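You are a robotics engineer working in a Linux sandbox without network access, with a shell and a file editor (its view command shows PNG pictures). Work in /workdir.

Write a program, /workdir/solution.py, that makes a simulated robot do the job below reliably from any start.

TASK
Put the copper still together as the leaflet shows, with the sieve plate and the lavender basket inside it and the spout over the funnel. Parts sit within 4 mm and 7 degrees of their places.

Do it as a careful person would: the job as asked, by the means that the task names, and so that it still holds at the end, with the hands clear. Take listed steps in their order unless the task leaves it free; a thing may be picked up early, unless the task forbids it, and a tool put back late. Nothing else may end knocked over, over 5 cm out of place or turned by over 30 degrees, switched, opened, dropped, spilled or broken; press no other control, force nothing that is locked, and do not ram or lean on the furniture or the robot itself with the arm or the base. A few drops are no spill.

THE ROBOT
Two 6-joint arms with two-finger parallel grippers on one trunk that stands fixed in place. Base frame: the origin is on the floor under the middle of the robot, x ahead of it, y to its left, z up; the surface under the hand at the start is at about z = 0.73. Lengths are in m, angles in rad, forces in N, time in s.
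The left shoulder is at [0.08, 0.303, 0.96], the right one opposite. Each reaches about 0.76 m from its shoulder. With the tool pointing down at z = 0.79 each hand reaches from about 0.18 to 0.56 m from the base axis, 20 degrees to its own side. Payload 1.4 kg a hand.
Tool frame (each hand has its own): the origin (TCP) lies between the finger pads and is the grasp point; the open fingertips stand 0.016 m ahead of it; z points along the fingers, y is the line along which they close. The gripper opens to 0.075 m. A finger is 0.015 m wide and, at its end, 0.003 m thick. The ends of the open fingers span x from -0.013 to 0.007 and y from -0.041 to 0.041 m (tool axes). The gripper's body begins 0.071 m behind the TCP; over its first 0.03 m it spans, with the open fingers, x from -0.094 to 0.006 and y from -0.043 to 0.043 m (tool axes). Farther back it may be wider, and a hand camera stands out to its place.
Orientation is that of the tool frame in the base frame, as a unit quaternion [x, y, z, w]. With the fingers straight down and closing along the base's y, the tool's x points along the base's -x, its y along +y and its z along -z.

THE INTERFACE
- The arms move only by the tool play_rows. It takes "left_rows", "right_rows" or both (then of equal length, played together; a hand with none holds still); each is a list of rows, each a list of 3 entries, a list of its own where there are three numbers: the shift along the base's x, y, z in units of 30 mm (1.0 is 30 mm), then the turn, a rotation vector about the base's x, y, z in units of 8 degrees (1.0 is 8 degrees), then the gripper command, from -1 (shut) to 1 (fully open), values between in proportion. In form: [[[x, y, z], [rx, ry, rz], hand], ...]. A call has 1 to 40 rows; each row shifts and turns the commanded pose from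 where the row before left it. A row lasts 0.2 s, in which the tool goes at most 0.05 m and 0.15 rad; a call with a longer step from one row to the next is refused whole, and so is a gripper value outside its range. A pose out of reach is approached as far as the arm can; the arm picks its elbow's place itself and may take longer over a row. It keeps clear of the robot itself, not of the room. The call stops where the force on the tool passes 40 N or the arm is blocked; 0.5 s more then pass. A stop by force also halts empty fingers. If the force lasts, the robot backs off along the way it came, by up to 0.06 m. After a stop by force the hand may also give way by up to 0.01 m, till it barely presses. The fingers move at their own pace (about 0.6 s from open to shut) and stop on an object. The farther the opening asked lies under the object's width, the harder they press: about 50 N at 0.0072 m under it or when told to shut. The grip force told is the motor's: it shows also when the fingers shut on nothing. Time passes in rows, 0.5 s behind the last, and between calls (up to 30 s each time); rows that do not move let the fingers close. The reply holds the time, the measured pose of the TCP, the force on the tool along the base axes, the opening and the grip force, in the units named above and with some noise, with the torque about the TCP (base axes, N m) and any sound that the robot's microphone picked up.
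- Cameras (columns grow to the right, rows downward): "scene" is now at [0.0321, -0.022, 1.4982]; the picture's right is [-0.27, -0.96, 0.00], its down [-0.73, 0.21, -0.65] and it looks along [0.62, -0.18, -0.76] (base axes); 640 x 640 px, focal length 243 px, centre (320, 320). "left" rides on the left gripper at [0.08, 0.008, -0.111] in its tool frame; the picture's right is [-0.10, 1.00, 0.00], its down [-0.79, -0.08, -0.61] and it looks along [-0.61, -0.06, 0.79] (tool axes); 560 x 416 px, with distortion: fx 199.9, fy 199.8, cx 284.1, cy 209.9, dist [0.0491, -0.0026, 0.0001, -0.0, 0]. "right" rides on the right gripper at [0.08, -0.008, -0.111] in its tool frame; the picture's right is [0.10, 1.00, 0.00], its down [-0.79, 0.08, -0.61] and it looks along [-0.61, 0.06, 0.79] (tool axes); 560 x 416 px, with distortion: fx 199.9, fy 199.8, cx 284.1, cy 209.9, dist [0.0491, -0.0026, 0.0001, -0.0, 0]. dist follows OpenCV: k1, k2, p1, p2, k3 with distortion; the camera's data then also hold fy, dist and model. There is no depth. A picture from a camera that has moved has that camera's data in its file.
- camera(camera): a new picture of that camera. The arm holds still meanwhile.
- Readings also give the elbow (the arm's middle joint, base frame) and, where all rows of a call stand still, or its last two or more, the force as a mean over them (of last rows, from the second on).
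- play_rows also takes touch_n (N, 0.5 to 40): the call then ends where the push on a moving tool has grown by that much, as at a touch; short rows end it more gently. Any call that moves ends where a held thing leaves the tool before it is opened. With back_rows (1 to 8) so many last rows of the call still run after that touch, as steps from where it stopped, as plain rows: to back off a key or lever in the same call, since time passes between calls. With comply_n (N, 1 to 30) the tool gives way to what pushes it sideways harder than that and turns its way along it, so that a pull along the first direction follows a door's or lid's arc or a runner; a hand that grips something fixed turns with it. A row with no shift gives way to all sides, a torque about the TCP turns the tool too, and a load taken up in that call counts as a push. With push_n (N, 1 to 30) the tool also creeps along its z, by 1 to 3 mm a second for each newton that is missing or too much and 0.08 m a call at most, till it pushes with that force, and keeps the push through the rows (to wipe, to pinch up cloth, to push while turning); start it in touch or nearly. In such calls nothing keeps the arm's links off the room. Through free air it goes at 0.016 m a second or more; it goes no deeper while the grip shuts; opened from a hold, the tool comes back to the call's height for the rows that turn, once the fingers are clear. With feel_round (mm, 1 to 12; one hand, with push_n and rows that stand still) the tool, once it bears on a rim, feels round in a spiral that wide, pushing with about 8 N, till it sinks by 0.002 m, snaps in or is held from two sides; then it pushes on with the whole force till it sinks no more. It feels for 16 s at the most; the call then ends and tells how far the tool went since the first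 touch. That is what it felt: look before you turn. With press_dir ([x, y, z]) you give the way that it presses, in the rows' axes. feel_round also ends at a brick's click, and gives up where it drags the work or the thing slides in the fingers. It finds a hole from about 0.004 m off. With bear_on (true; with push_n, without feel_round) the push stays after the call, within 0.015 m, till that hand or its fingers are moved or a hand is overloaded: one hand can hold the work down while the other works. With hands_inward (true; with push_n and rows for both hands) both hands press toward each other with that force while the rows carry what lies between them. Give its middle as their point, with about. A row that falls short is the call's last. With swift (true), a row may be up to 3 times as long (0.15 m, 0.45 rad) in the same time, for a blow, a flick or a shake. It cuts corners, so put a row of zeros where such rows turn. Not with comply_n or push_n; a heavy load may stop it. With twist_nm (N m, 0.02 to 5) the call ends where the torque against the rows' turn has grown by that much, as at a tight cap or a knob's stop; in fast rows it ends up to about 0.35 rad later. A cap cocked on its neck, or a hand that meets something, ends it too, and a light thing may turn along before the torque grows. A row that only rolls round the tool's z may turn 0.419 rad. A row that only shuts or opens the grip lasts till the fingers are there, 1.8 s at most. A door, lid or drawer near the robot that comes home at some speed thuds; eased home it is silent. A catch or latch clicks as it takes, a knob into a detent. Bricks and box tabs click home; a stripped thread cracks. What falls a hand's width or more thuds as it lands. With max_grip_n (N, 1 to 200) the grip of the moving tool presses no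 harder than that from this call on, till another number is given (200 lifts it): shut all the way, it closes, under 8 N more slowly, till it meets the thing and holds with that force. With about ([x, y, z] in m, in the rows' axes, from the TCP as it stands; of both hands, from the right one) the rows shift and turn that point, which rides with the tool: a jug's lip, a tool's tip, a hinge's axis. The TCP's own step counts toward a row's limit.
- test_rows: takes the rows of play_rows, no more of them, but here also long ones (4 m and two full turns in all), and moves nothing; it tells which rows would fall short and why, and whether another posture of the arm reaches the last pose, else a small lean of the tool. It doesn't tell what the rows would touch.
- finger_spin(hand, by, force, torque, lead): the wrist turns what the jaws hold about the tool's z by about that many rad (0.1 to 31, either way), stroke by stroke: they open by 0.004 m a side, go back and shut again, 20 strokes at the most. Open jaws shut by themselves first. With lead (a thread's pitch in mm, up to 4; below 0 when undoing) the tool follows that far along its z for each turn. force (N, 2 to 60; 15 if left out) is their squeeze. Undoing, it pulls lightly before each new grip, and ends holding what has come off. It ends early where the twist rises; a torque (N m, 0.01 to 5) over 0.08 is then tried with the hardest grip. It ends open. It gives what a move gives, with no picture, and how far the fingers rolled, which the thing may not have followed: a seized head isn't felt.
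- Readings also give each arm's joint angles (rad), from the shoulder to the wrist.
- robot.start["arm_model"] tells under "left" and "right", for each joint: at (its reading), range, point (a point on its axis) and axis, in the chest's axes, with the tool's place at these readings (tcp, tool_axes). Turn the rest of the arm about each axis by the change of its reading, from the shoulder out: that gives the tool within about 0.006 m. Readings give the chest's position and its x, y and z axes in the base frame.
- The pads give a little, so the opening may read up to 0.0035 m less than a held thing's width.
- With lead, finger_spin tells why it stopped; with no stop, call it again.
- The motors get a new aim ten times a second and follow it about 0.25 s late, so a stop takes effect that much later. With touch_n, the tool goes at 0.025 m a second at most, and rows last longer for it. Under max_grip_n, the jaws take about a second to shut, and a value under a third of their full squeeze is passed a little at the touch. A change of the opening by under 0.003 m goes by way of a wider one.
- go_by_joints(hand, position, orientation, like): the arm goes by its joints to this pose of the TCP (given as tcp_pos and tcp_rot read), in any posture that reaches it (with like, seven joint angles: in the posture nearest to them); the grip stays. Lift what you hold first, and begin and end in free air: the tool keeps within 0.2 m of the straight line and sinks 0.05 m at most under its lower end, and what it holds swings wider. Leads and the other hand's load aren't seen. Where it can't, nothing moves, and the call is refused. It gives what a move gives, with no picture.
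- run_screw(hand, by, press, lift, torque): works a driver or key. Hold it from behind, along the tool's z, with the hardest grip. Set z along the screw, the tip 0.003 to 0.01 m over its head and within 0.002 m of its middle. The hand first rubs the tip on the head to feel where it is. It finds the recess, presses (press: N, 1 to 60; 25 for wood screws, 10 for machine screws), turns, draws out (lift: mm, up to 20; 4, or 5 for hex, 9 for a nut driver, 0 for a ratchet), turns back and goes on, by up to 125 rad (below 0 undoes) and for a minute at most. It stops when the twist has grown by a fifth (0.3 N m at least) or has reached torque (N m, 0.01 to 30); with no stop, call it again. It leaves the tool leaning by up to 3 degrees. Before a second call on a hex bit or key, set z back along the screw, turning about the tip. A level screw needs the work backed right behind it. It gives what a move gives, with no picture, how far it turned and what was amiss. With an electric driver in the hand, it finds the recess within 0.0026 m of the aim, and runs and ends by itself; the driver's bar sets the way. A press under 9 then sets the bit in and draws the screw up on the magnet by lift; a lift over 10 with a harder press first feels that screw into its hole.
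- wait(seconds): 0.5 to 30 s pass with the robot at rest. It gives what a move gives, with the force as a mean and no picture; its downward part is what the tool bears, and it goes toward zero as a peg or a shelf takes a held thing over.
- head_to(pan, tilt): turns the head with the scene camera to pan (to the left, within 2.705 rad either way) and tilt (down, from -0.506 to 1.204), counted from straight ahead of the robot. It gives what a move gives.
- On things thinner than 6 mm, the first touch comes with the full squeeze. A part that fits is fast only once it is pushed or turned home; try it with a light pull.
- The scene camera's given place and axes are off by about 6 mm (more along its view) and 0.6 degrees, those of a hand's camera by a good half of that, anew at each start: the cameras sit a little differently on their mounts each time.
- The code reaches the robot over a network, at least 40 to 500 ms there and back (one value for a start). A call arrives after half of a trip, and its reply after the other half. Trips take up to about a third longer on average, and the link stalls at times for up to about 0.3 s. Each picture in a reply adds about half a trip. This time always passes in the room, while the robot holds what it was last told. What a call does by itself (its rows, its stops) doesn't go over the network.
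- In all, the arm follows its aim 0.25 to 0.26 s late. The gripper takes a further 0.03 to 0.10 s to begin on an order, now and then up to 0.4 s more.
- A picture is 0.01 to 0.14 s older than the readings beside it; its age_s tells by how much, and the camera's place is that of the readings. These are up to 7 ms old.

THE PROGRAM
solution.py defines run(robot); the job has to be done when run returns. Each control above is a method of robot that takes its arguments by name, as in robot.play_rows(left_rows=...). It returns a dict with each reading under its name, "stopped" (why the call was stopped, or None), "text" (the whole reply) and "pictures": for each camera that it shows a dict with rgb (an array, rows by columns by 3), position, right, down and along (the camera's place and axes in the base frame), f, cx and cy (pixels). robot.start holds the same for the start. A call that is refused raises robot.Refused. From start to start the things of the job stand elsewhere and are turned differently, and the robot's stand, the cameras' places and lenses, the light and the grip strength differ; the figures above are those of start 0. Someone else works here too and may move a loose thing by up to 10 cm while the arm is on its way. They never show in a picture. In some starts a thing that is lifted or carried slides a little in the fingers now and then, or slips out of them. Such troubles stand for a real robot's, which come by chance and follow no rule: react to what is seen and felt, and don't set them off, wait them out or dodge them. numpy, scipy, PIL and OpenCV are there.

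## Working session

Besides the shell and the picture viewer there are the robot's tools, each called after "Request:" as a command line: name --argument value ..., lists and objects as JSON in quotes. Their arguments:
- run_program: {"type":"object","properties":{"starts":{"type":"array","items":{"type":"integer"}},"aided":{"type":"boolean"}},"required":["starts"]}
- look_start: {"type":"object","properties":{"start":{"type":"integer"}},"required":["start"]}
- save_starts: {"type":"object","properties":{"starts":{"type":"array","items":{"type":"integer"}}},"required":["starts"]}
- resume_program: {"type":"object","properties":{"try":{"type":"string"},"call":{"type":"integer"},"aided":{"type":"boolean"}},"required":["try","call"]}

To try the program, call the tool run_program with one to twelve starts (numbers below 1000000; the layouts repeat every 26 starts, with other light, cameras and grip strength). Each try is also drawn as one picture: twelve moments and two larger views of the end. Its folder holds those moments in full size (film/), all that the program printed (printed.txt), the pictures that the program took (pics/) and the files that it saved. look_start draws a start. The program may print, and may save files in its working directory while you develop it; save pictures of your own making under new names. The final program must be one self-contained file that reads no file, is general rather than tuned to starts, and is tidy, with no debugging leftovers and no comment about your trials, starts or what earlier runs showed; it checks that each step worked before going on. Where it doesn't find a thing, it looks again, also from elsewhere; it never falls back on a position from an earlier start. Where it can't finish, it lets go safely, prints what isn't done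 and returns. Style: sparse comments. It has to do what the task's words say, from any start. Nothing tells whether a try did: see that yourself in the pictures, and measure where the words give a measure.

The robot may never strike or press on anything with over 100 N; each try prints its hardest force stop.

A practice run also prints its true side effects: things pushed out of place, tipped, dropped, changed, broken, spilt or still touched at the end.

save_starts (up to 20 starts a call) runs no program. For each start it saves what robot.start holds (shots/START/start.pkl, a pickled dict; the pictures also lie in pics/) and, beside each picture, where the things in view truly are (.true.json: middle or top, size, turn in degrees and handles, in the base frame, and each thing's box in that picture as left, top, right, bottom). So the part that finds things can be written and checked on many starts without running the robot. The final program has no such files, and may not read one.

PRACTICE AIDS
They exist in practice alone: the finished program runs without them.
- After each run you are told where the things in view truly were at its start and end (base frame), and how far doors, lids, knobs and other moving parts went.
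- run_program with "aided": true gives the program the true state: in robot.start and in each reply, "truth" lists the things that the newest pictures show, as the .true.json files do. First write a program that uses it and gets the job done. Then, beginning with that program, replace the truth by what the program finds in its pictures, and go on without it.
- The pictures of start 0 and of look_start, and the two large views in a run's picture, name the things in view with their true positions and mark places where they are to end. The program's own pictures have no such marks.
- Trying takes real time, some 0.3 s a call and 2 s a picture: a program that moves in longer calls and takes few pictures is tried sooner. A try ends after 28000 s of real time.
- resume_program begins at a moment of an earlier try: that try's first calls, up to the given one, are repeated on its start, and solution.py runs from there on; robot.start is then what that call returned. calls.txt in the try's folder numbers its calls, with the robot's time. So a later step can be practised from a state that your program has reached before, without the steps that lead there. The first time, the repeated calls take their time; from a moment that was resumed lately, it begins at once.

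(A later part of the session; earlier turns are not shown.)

```bash
cd /workdir; ls; wc -l src/*.py dev/*.py; cat src/a_geom.py
```

```text
dev
lay.py
pics
runs
shots
solution.py
src
start0
   329 src/a_geom.py
    78 src/b_arm.py
   104 src/c_shapes.py
   172 src/d_view.py
   220 src/e_belief.py
    63 src/f_rig.py
   122 src/g_find.py
   107 src/h_world.py
    21 dev/arm3.py
    23 dev/cal1.py
    36 dev/calib0.py
    10 dev/cls.py
    49 dev/colours.py
     2 dev/core.py
    19 dev/crops.py
    16 dev/data.py
    40 dev/errfit.py
    27 dev/errfit2.py
    46 dev/errfit3.py
    72 dev/ex.py
    48 dev/fitfinger.py
   138 dev/fitshape.py
    19 dev/gr.py
    17 dev/kin0.py
    16 dev/mont.py
     8 dev/mont2.py
    13 dev/ov.py
    25 dev/ov2.py
    13 dev/room.py
    10 dev/room2.py
    11 dev/room3.py
    15 dev/room4.py
    81 dev/sfm.py
    35 dev/shapes0.py
    20 dev/show.py
    16 dev/t_big.py
  2041 total
"""Assembles the copper still: model-based vision, self-calibration, regrasp planning and guarded insertion."""
import functools
import itertools

import cv2
import numpy as np
from scipy.spatial import ConvexHull, cKDTree

cv2.setNumThreads(1)
MM, DEG = 1e-3, np.pi / 180
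X, Y, Z = np.eye(3)
TABLE = 0.73
norm = np.linalg.norm


# ---------------------------------------------------------------- geometry

def rot(vector):
    return cv2.Rodrigues(np.asarray(vector, float))[0]


def rotvec(R):
    axis = np.array([R[2, 1] - R[1, 2], R[0, 2] - R[2, 0], R[1, 0] - R[0, 1]]) / 2
    sine, cosine = norm(axis), (R[0, 0] + R[1, 1] + R[2, 2] - 1) / 2
    if sine < 1e-6:
        return axis if cosine > 0 else cv2.Rodrigues(np.ascontiguousarray(R[:3, :3]))[0].ravel()
    return axis * np.arctan2(sine, cosine) / sine


def turns(axis, angles):
    """Rotation matrices about the x, y or z axis (0, 1, 2) for an array of angles."""
    c, s = np.cos(angles), np.sin(angles)
    i, j = (axis + 1) % 3, (axis + 2) % 3
    R = np.zeros(np.shape(angles) + (3, 3))
    R[..., axis, axis], R[..., i, i], R[..., j, j], R[..., i, j], R[..., j, i] = 1, c, c, -s, s
    return R


def frame(p=(0, 0, 0), R=np.eye(3)):
    T = np.zeros(np.broadcast_shapes(np.shape(p)[:-1], np.shape(R)[:-2]) + (4, 4))
    T[..., :3, :3], T[..., :3, 3], T[..., 3, 3] = R, p, 1
    return T


def flat(x, y, z, yaw=0.0):
    return frame((x, y, z), turns(2, yaw))


def inv(T):
    R = np.swapaxes(T[..., :3, :3], -1, -2)
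    return frame(-(R @ T[..., :3, 3:])[..., 0], R)


def apply(T, points):
    return points @ np.swapaxes(T[..., :3, :3], -1, -2) + (T[..., None, :3, 3] if T.ndim > 2 else T[:3, 3])


def shifted(T, by):
    return frame(T[..., :3, 3] + by, T[..., :3, :3])


def nudged(T, twist):
    return frame(T[:3, 3] + twist[:3], rot(twist[3:]) @ T[:3, :3])


def difference(A, B):
    return np.r_[A[:3, 3] - B[:3, 3], rotvec(A[:3, :3] @ B[:3, :3].T)]


def unit(v):
    return v / (norm(v, axis=-1, keepdims=True) + 1e-12)


def cross(a, b):
    return a[..., [1, 2, 0]] * b[..., [2, 0, 1]] - a[..., [2, 0, 1]] * b[..., [1, 2, 0]]


def dot(a, b):
    return np.einsum('...i,...i->...', a, b)


def skew(v):
    return np.array([[0, -v[2], v[1]], [v[2], 0, -v[0]], [-v[1], v[0], 0]])


def lever(p):
    """Turns a twist about the point p into a twist about the origin."""
    A = np.eye(6)
    A[:3, 3:] = skew(p)
    return A


def aligning(a, b):
    """The smallest rotation that takes the direction a to b."""
    axis = cross(a, b)
    if norm(axis) < 1e-9:
        return np.eye(3) if a @ b > 0 else rot(np.pi * unit(cross(a, a[[1, 2, 0]] + 0.1 * X)))
    return rot(unit(axis) * np.arctan2(norm(axis), a @ b))


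def tilt_of(T):
    return np.arccos(np.clip(T[..., 2, 2], -1, 1))


def yaw_of(T):
    return np.arctan2(T[..., 1, 0] - T[..., 0, 1], T[..., 0, 0] + T[..., 1, 1])


def wrap(angle, period=2 * np.pi):
    return (angle + period / 2) % period - period / 2


def spread(lengths, step):
    """Evenly spaced samples on several curves: the curve of each sample and its fraction along it."""
    counts = np.ceil(np.asarray(lengths) / step).astype(int)
    which = np.repeat(np.arange(len(counts)), counts)
    return which, (np.arange(len(which)) - (np.cumsum(counts) - counts)[which] + 0.5) / counts[which]


def segment_distance(points, a, b):
    """Distances from points (..., n, 3) to segments (..., m, 3), as (..., n, m)."""
    d, p = (b - a)[..., None, :, :], points[..., None, :] - a[..., None, :, :]
    t = np.clip(dot(p, d) / (dot(d, d) + 1e-12), 0, 1)
    return norm(p - t[..., None] * d, axis=-1)


ANY, COPPER, BRASS, BLUE, PURPLE, BLACK, WHITE, STEEL, PINE, WALNUT, GREY, GREEN = range(12)


def edge_rows(point, tangent, side, lift, near, far, tag):
    """Edge samples: place, direction, the side facing away from colour `near`, a way off the surface, colours."""
    rows = np.empty((len(point), 15))
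    rows[:, :3], rows[:, 3:6], rows[:, 6:9], rows[:, 9:12] = point, tangent, side, lift
    rows[:, 12], rows[:, 13], rows[:, 14] = near, far, tag
    return rows


class Lathe:
    """A solid of revolution. Profile in mm, from the bottom outwards and up; a third entry changes the colour."""

    def __init__(self, profile, at=(0, 0, 0), vague=()):
        self.at, self.vague = np.array(at) * MM, list(vague)
        self.rz = np.array([p[:2] for p in profile], float) * MM
        self.colour = np.array(list(itertools.accumulate(profile[:-1], lambda c, p: p[2] if p[2:] else c, initial=0))[1:])
        self.length = norm(np.diff(self.rz, axis=0), axis=1)
        self.along = np.diff(self.rz, axis=0) / self.length[:, None]
        self.normal = self.along[:, ::-1] * (1, -1)
        self.offset = dot(self.normal, self.rz[:-1])

    @staticmethod
    def swept(rz, phi):
        return np.stack([rz[:, 0] * np.cos(phi), rz[:, 0] * np.sin(phi), rz[:, 1]], 1)

    def edges(self, eye, step):
        eye = eye - self.at
        rho, phi0 = np.hypot(*eye[:2]) + 1e-9, np.arctan2(eye[1], eye[0])
        cosine = (self.offset - self.normal[:, 1] * eye[2]) / (self.normal[:, 0] * rho + 1e-12)
        k, t = spread(self.length * (abs(cosine) < 1) * (self.length > 0.4 * step), step)
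        phi = phi0 + np.r_[np.arccos(cosine[k]), -np.arccos(cosine[k])]
        k, t = np.tile(k, 2), np.tile(t, 2)
        out = self.swept(self.normal[k], phi)
        flanks = edge_rows(self.swept(self.rz[k] + self.along[k] * (t * self.length[k])[:, None], phi) + self.at,
                           self.swept(self.along[k], phi), out, out, self.colour[k], ANY, k + t)
        radii = self.rz[1:-1, 0].copy()
        radii[[v - 1 for v in self.vague]] = 0
        k, t = spread(2 * np.pi * radii, step)
        phi = phi0 + 2 * np.pi * t
        point = self.swept(self.rz[k + 1], phi)
        n0, n1 = self.swept(self.normal[k], phi), self.swept(self.normal[k + 1], phi)
        front0, front1 = dot(n0, eye - point) > 0, dot(n1, eye - point) > 0
        c0, c1 = self.colour[k], self.colour[k + 1]
        both = front0 & front1
        keep = (both & ((dot(n0, n1) < 0.6) | (c0 != c1))) | (
            (front0 != front1) & (dot(self.normal[k], self.along[k + 1]) < 0))
        side = np.where(both[:, None], self.swept(self.along[k] + self.along[k + 1], phi), n0 + n1)
        rims = edge_rows(point + self.at, np.stack([-np.sin(phi), np.cos(phi), 0 * phi], 1), side, unit(n0 + n1),
                         np.where(front0, c0, c1), np.where(both, c1, ANY), k + 1)
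        return np.vstack([flanks, rims[keep]])

    def hides(self, eye, points):
        o, d = eye - self.at, points - eye
        nr, nz = self.normal.T
        c, dz = self.offset - nz * o[2], nz * d[:, 2:]
        dd, od, oo = dot(d[:, :2], d[:, :2])[:, None], (d[:, :2] @ o[:2])[:, None], o[:2] @ o[:2]
        a, b = nr ** 2 * dd - dz ** 2 + 1e-18, nr ** 2 * od + dz * c
        disc = c * c * dd + 2 * c * dz * od + dz * dz * oo - nr ** 2 * (oo * dd - od * od)
        root = abs(nr) * np.sqrt(np.maximum(disc, 0))
        t = np.array([-b - root, -b + root]) / a
        r = np.sqrt(np.maximum(oo + t * (2 * od + t * dd), 0)) - self.rz[:-1, 0]
        z = o[2] + t * d[:, 2:] - self.rz[:-1, 1]
        s = r * self.along[:, 0] + z * self.along[:, 1]
        return ((t > 0) & (t < 1) & (s >= 0) & (s <= self.length) & (abs(r * nr + z * nz) < 1e-6)).any((0, 2))

    def cloud(self, step):
        k, t = spread(self.length, step)
        rz = np.vstack([self.rz[k] + self.along[k] * (t * self.length[k])[:, None], self.rz[1:-1]])
        k, t = spread(2 * np.pi * rz[:, 0], step)
        return self.swept(rz[k], 2 * np.pi * t) + self.at


class Hull:
    """A convex solid from its corners in mm."""

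    def __init__(self, corners, colour, crease=0.6):
        self.corners, self.colour, self.crease = np.array(corners, float) * MM, colour, crease
        hull = ConvexHull(self.corners)
        self.triangles, planes = hull.simplices, hull.equations
        self.planes = planes[np.unique(planes.round(6), axis=0, return_index=True)[1]]
        pairs = [(f, g) for f, near in enumerate(hull.neighbors) for g in near
                 if f < g and planes[f, :3] @ planes[g, :3] < 0.99999]
        self.ends = np.array([np.intersect1d(*hull.simplices[[f, g]]) for f, g in pairs])
        self.faces = planes[np.array(pairs), :3]

    def edges(self, eye, step):
        a, b = self.corners[self.ends.T]
        front = dot(self.faces, (eye - a)[:, None]) > 0
        both = front.all(1)
        keep = np.where(both, dot(self.faces[:, 0], self.faces[:, 1]) < self.crease, front.any(1))
        k, t = spread(norm(b - a, axis=1) * keep, step)
        out = unit(self.faces.sum(1))[k]
        side = np.where(both[k, None], (self.faces[:, 1] - self.faces[:, 0])[k], out)
        return edge_rows(a[k] + (b - a)[k] * t[:, None], unit(b - a)[k], side, out, self.colour,
                         np.where(both[k], self.colour, ANY), k + t)

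    def hides(self, eye, points):
        rate = (points - eye) @ self.planes[:, :3].T
        t = -(self.planes[:, :3] @ eye + self.planes[:, 3]) / (rate + 1e-15)
        return np.where(rate < 0, t, 0).max(1, initial=0) < np.where(rate >= 0, t, 1).min(1, initial=1)

    def distance(self, points):
        return (points @ self.planes[:, :3].T + self.planes[:, 3]).max(-1)

    def cloud(self, step):
        points = []
        for a, b, c in self.corners[self.triangles]:
            a, b, c = max([(a, b, c), (b, c, a), (c, a, b)], key=lambda t: -norm(t[1] - t[2]))
            for s in np.linspace(0, 1, int(max(norm(b - a), norm(c - a)) / step) + 2):
                points.append(np.linspace(a + s * (b - a), a + s * (c - a), int(s * norm(b - c) / step) + 2))
        return np.vstack(points)


def box(x, y, z, colour):
    return Hull(list(itertools.product(x, y, z)), colour)


class Tube:
    """A round tube along a path in mm."""

    def __init__(self, path, radius, colour):
        self.path, self.radius, self.colour = np.array(path, float) * MM, radius * MM, colour

    def samples(self, step):
        d = np.diff(self.path, axis=0)
        k, t = spread(norm(d, axis=1), step)
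        return self.path[k] + d[k] * t[:, None], unit(d)[k], k + t

    def edges(self, eye, step):
        centre, tangent, tag = self.samples(step)
        out = unit(cross(tangent, eye - centre))
        return np.vstack([edge_rows(centre + s * self.radius * out, tangent, s * out, s * out, self.colour, ANY, tag)
                          for s in (1, -1)])

    def hides(self, eye, points):
        centres = self.samples(0.7 * self.radius)[0]
        return segment_distance(centres, np.broadcast_to(eye, points.shape), points).min(0) < self.radius

    def cloud(self, step):
        centre, tangent, _ = self.samples(step)
        u = unit(cross(tangent, Y + 0.01 * X))
        v = cross(tangent, u)
        return np.vstack([centre + self.radius * (np.cos(a) * u + np.sin(a) * v) for a in np.arange(8) * np.pi / 4])


class Mark:
    """A closed outline on a level face, anticlockwise in mm: the rim of a hole or a label."""

    def __init__(self, outline, z, inside, outside):
        self.path = np.array([(*p, z) for p in list(outline) + [outline[0]]], float) * MM
        self.colour, self.outside = inside, outside

    def edges(self, eye, step):
        d = np.diff(self.path, axis=0)
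        run = np.r_[0, np.cumsum(norm(d, axis=1))]
        place = np.interp(spread(run[-1:], step)[1] * run[-1], run, np.arange(len(run)))
        k = place.astype(int)
        return edge_rows(self.path[k] + d[k] * (place - k)[:, None], unit(d)[k], cross(unit(d)[k], Z), Z,
                         self.colour, self.outside, place)

    def hides(self, eye, points):
        return np.zeros(len(points), bool)

    def cloud(self, step):
        return self.path


def circle(x, y, r):
    return [(x + r * np.cos(a), y + r * np.sin(a)) for a in np.arange(48) * np.pi / 24]


def rectangle(x, y, a, b):
    return [(x - a, y - b), (x + a, y - b), (x + a, y + b), (x - a, y + b)]


def thinned(points, step):
    return points[np.unique(np.floor(points / step).astype(int), axis=0, return_index=True)[1]]


class Shape:
    def __init__(self, *pieces, step=3 * MM):
        self.pieces, clouds = pieces, [p.cloud(step) for p in pieces]
        self.cloud = thinned(np.vstack(clouds), 0.8 * step)
        self.centre = (self.cloud.min(0) + self.cloud.max(0)) / 2
        self.radius = norm(self.cloud - self.centre, axis=1).max() + step / 2
        self.hulls = [c[ConvexHull(c).vertices] for p, c in zip(pieces, clouds) if not isinstance(p, Mark)]
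        self.colours = sorted({int(c) for p in pieces for c in np.ravel(p.colour)})

    def hides(self, eye, points):
        hidden = np.zeros(len(points), bool)
        near = np.flatnonzero(segment_distance(self.centre[None], np.broadcast_to(eye, points.shape), points)[0]
                              < self.radius)
        if len(near):
            hidden[near] = np.any([p.hides(eye, points[near]) for p in self.pieces], 0)
        return hidden

    def edges(self, eye, step):
        parts = [p.edges(eye, step) for p in self.pieces]
        rows = np.vstack(parts)
        rows[:, 14] += 100 * np.repeat(np.arange(len(parts)), [len(p) for p in parts])
        return rows[~self.hides(eye, rows[:, :3] + 0.25 * MM * rows[:, 9:12])]
```

```bash
cd /workdir; cat src/b_arm.py src/c_shapes.py
```

```text
# ---------------------------------------------------------------- the arms

HANDS = {'left': 1, 'right': -1}
DOWN = np.diag([-1.0, 1.0, -1.0])
UPPER_ARM, FOREARM, WRIST, TOOL = 0.264, np.array([0.245, 0, 0.06]), 0.074, np.array([0.044, 0, 0.1663])
LOWEST = np.array([-2.5, -1.53, 0.035, -1.535, -1.535, -2.059])
HIGHEST = np.array([2.5, 2.05, 3.05, 1.535, 1.535, 2.059])
OPEN = 0.075


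def other(hand):
    return 'left' if hand == 'right' else 'right'


def root(hand):
    return np.array([0.06, 0.3 * HANDS[hand], 0.96])


def chain(hand, q):
    """For joint angles (..., 6): a point on each joint's axis, the axes and the tool's pose."""
    swing = turns(2, q[..., 0])
    shoulder = root(hand) + 0.02 * swing[..., 0]
    elbow = shoulder + UPPER_ARM * (swing @ turns(1, q[..., 1]))[..., 2]
    pitch = elbow + swing @ turns(1, q[..., 1] + q[..., 2] - np.pi / 2) @ FOREARM
    link = swing @ turns(1, q[..., 1:4].sum(-1) - np.pi)
    wrist = pitch - WRIST * link[..., 2]
    flange = link @ turns(0, q[..., 4])
    R = flange @ turns(2, q[..., 5]) @ DOWN
    points = np.stack([root(hand) + 0 * wrist, shoulder, elbow, pitch, wrist, wrist], -2)
    axes = np.stack([swing[..., 2], swing[..., 1], swing[..., 1], swing[..., 1], link[..., 0], flange[..., 2]], -2)
    return points, axes, frame(wrist + R @ TOOL, R)


def forward(hand, q):
    return chain(hand, q)[2]


def inverse(hand, T):
    """Joint angles for tool poses (..., 4, 4) and how far they are from the nearest limit (below 0: out of reach)."""
    wrist = T[..., :3, 3] - T[..., :3, :3] @ TOOL - root(hand)
    swing = np.arctan2(wrist[..., 1], wrist[..., 0])
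    M = turns(2, -swing) @ T[..., :3, :3] @ DOWN
    pitch = np.arctan2(M[..., 0, 2], M[..., 2, 2])
    r = np.hypot(wrist[..., 0], wrist[..., 1]) - 0.02 + WRIST * np.sin(pitch)
    z = wrist[..., 2] + WRIST * np.cos(pitch)
    fore = norm(FOREARM)
    cosine = (r * r + z * z - UPPER_ARM ** 2 - fore ** 2) / (2 * UPPER_ARM * fore)
    bend = np.arccos(np.clip(cosine, -1, 1))
    shoulder = np.arctan2(r, z) - np.arctan2(fore * np.sin(bend), UPPER_ARM + fore * np.cos(bend))
    elbow = bend + np.arctan2(FOREARM[2], FOREARM[0])
    q = np.stack([swing, shoulder, elbow, pitch + np.pi - shoulder - elbow,
                  -np.arcsin(np.clip(M[..., 1, 2], -1, 1)), np.arctan2(M[..., 1, 0], M[..., 1, 1])], -1)
    return q, np.minimum(np.minimum(q - LOWEST, HIGHEST - q).min(-1), (bend - 0.25) / 2)


def sag(hand, q):
    """Gravity's torque on joints 2 to 6, one column each."""
    points, axes, T = chain(hand, q)
    torque = dot(cross(points[4] + T[:3, :3] @ (0.01, 0, 0.06) - points, -Z), axes)
    for j, mass in enumerate((0.6, 0.5, 0.3)):
        torque[:j + 2] += mass * dot(cross(points[j + 1:j + 3].mean(0) - points, -Z), axes)[:j + 2]
    return np.diag(torque)[:, 1:]


def pointing(azimuth, lean):
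    """The tool leaning away from straight down towards an azimuth, its fingers closing level."""
    return turns(2, azimuth) @ turns(1, -np.asarray(lean)) @ DOWN


def camera_mount(side):
    axes = np.array([[-0.0973 * side, 0.9953, 0], [-0.7877, -0.0769 * side, -0.6113], [-0.6084, -0.0597 * side, 0.7914]])
    u, _, v = np.linalg.svd(axes.T)
    return frame((0.080, 0.008 * side, -0.1113), u @ v)


MOUNT = {hand: camera_mount(side) for hand, side in HANDS.items()}


# ---------------------------------------------------------------- the kit (mm)

class Part:
    """A shape, where it belongs on its parent, how many ways round it fits (0: any) and where fingers can pinch it."""

    def __init__(self, parent, seat, ways, grips, *pieces):
        self.parent, self.seat, self.ways, self.shape = parent, frame(np.array(seat) * MM), ways, Shape(*pieces)
        self.grips = np.array(grips) * MM


# A grip is x, lowest z, highest z and width. The parts are listed in the leaflet's order.
PARTS = {
    'flask': Part('base', (97, 0, 11), 0, [(0, 2, 27.5, 34), (0, 38, 48, 17)],
                  Lathe([(0, 0, BLUE), (15.8, 0), (17, 1.3), (17, 27.7), (8.5, 38), (8.5, 48), (0, 48)])),
    'pillar': Part('base', (35, 0, 6), 4, [(0, 40, 78, 18)], box((-9, 9), (-9, 9), (0, 78), PINE)),
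    'burner': Part('base', (-85, 0, 16), 0, [(0, 1, 17.5, 30)],
                   Lathe([(0, 0, BRASS), (14, 0), (15, 1), (15, 17.5), (12, 20.7), (7, 22), (7, 26), (2.8, 26, WHITE),
                          (2.8, 31), (0, 31)])),
    'funnel': Part('flask', (0, 0, 37), 0, [(0, 21.6, 30, 34)],
                   Lathe([(2.5, 0, WHITE), (4.3, 0), (4.3, 9.4), (17, 21.6), (17, 30), (15.2, 30), (15.2, 23),
                          (2.5, 10.9), (2.5, 0.01)])),
    'stove': Part('base', (-85, 0, 16), 0, [(0, 30, 48, 58)],
                  Lathe([(26.5, 0, BLACK), (29, 0), (29, 48), (26.5, 48), (26.5, 0.01)])),
    'bucket': Part('pillar', (0, 0, 70), 1, [(0, 35, 70, 56.6)],
                   Lathe([(0, 10, COPPER), (28.3, 10), (28.3, 68.7), (27.5, 70), (26.2, 70), (25.8, 68), (25.8, 12.5),
                          (0, 12.5)], vague=[6]),
                   box((-19, 19), (-19, 19), (0, 10), BRASS),
                   Tube([(28, 0, 20), (59.5, 0, 19), (62, 0, 16.5), (62, 0, 9)], 3, BRASS)),
    'boiler': Part('stove', (0, 0, 44.5), 0, [(0, 56, 70, 42)],
                   Lathe([(0, 0, COPPER), (23.7, 0), (24.6, 1.9), (29.5, 5.6), (34.3, 13.1), (36.3, 24.1),
                          (36.6, 26.7, BRASS), (37.3, 28), (36.6, 29.3, COPPER), (34.8, 41.4), (27.4, 50.8), (21, 56),
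                          (21, 70), (18.6, 70), (18.6, 56), (0, 56)], vague=[13, 14])),
    'coil': Part('bucket', (0, 0, 12.5), 0, [(0, 65, 78, 18)],
                 Lathe([(0, 0, COPPER), (23.6, 0), (24.9, 1.2), (24.9, 3), (24, 4), (24, 42), (18, 42), (18, 3), (4.3, 3),
                        (4.3, 65), (9, 65), (9, 78), (6.6, 78), (5.2, 75), (5.2, 68), (0, 68)], vague=[4, 5, 6, 7, 8])),
    'sieve': Part('boiler', (0, 0, 56), 0, [(0, 16.4, 26.5, 12)],
                  Lathe([(0, 0, STEEL), (17, 0), (17, 2), (2.4, 2, BRASS), (2.4, 16.4), (6, 16.4), (6, 25.5), (5, 26.5),
                         (0, 26.5)])),
    'column': Part('boiler', (0, 0, 62), 0, [(0, 25, 52, 42)],
                   Lathe([(13, 0, COPPER), (16.8, 0), (16.8, 8), (21, 8), (21, 43.5, BRASS), (21.6, 45), (21.6, 47.3),
                          (21, 48.7, COPPER), (21, 52), (18.6, 52), (18.6, 25), (13, 25), (13, 0.01)], vague=[10, 11])),
    'basket': Part('column', (0, 0, 25), 0, [(0, 28, 38, 12), (0, 1, 16, 34.4)],
                   Lathe([(0, 0, STEEL), (16, 0), (17.2, 1.1), (17.2, 16), (15.8, 16), (15.8, 15, PURPLE),
                          (2.4, 15.2, BRASS), (2.4, 28), (6, 28), (6, 37), (5, 38), (0, 38)])),
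    'helmet': Part('column', (0, 0, 44), 0, [(0, 46, 56, 18)],
                   Lathe([(0, 0, COPPER), (16.8, 0), (16.8, 8), (21, 8), (25.1, 12), (27.8, 19.7), (26.6, 28.1),
                          (20.3, 36.1), (11.8, 41.6), (9, 45.7), (9, 56), (6.6, 56), (5.2, 53), (5.2, 46), (0, 46)])),
    'swan': Part('coil', (-60, 0, 69), 1, [(-60, 68, 91, 18), (-8, 79.5, 88, 8.8), (15, 71.5, 80, 8.8)],
                 Lathe([(0, 56, COPPER), (4, 56), (4, 65, BRASS), (9, 65), (9, 91), (4.2, 91), (3.3, 89), (3.3, 80),
                        (0, 80)], at=(-60, 0, 0)),
                 Lathe([(0, 0, COPPER), (4, 0), (4, 9.3, BRASS), (8, 9.3), (8, 16), (0, 16)], at=(60, 0, 0)),
                 Tube([(-52.2, 0, 72.4), (-35.9, 0, 81.8), (-18.5, 0, 84.9), (3.3, 0, 81.6), (22.7, 0, 71.8),
                       (41.1, 0, 55), (53.5, 0, 38.5), (59.3, 0, 25.7), (60, 0, 15)], 4.4, COPPER)),
    'thermometer': Part('swan', (-60, 0, 80), 0, [(0, 21, 31, 26)],
                        Lathe([(0, 0, STEEL), (2.9, 0), (2.9, 21), (13, 21), (13, 31), (12.2, 31, WHITE), (0, 31)])),
}
SHAPES = {name: part.shape for name, part in PARTS.items()} | {
    'base': Shape(box((-145, 145), (-60, 60), (0, 16), WALNUT),
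                  Lathe([(16.3, 16, BRASS), (25.3, 16), (25.3, 20), (23.7, 22), (16.3, 22), (16.3, 16.01)], at=(-85, 0, 0)),
                  Mark(circle(97, 0, 18), 16, WALNUT, WALNUT), Mark(rectangle(35, 0, 9.6, 9.6), 16, WALNUT, WALNUT),
                  Mark(rectangle(0, -47, 45, 6.5), 16, WHITE, WALNUT)),
    'boiler board': Shape(box((-100, 100), (-145, 145), (0, 12), PINE)),
    'cooler board': Shape(box((-100, 100), (-145, 145), (0, 16), PINE),
                          Lathe([(0, 16, PINE), (9, 16), (9, 72), (0, 72)], at=(-60, 112, 0))),
    'leaflet': Shape(Hull([(x, y, z) for x in (-210, 210) for y, z in ((-96, 0), (-92, 0), (44, 264), (40, 265))], ANY),
                     step=8 * MM),
    'table': Shape(Hull([(x, y, z) for x, y in rectangle(0, 0, 350, 530) for z in (0, -0.1)], GREY), step=0.05),
}


# ---------------------------------------------------------------- the gripper (mm, tool axes)

def finger(side):
    sections = [(15, -2.6, 6.6, -0.3, 2.6), (-12, -26, 6.9, -0.2, 6.9), (-30.2, -42.3, 7.8, 1.2, 13.3),
                (-48, -65.7, 8, 2.7, 20.5), (-55, -88.5, 8.1, 2.6, 22.6), (-67, -89, 8.5, 3.5, 22)]
    hulls = [Hull([(x, side * y, s[0]) for s in pair for x in s[1:3] for y in s[3:]], BLACK, crease=-2)
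             for pair in zip(sections, sections[1:])]
    for hull in hulls:
        z = hull.corners[hull.ends, 2]
        real = (z[:, 0] != z[:, 1]) | (z[:, 0] > 0)
        hull.ends, hull.faces = hull.ends[real], hull.faces[real]
    return Shape(*hulls)


FINGERS = {side: finger(side) for side in (1, -1)}
PALM = Shape(box((-94, 8), (-60, 60), (-84, -67), BLACK), box((-94, 8), (-46, 46), (-101, -84), BLACK),
             box((-60, -20), (-40, 40), (-70, -60), BLACK),
             Lathe([(0, -200, BLACK), (32, -200), (32, -101), (0, -101)], at=(-44, 0, 0)), step=6 * MM)
CAMERAS = {hand: Shape(Hull(apply(mount, box((-14, 14), (-14, 14), (-27, -1), BLACK).corners) / MM, BLACK),
                       Tube([(-15, 0, -118), apply(mount, -0.015 * Z) / MM], 8, BLACK), step=6 * MM)
           for hand, mount in MOUNT.items()}
LIMB_RADIUS = 0.047
PLATFORM = Shape(box((-170, 168), (-445, 445), (810, 842), BLACK), step=0.05)


def limbs(hand, q):
    """Centres of the spheres that cover an arm from its upper arm to its wrist."""
    points, axes, _ = chain(hand, q)
    shoulder, elbow, pitch, wrist = (points[..., k, :] for k in (1, 2, 3, 4))
    return np.stack([shoulder + t * (elbow - shoulder) for t in (0.6, 0.8)]
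                    + [elbow + t * (pitch - elbow) for t in np.linspace(0, 1, 6)]
                    + [wrist, wrist + 0.04 * axes[..., 4, :]], -2)
```

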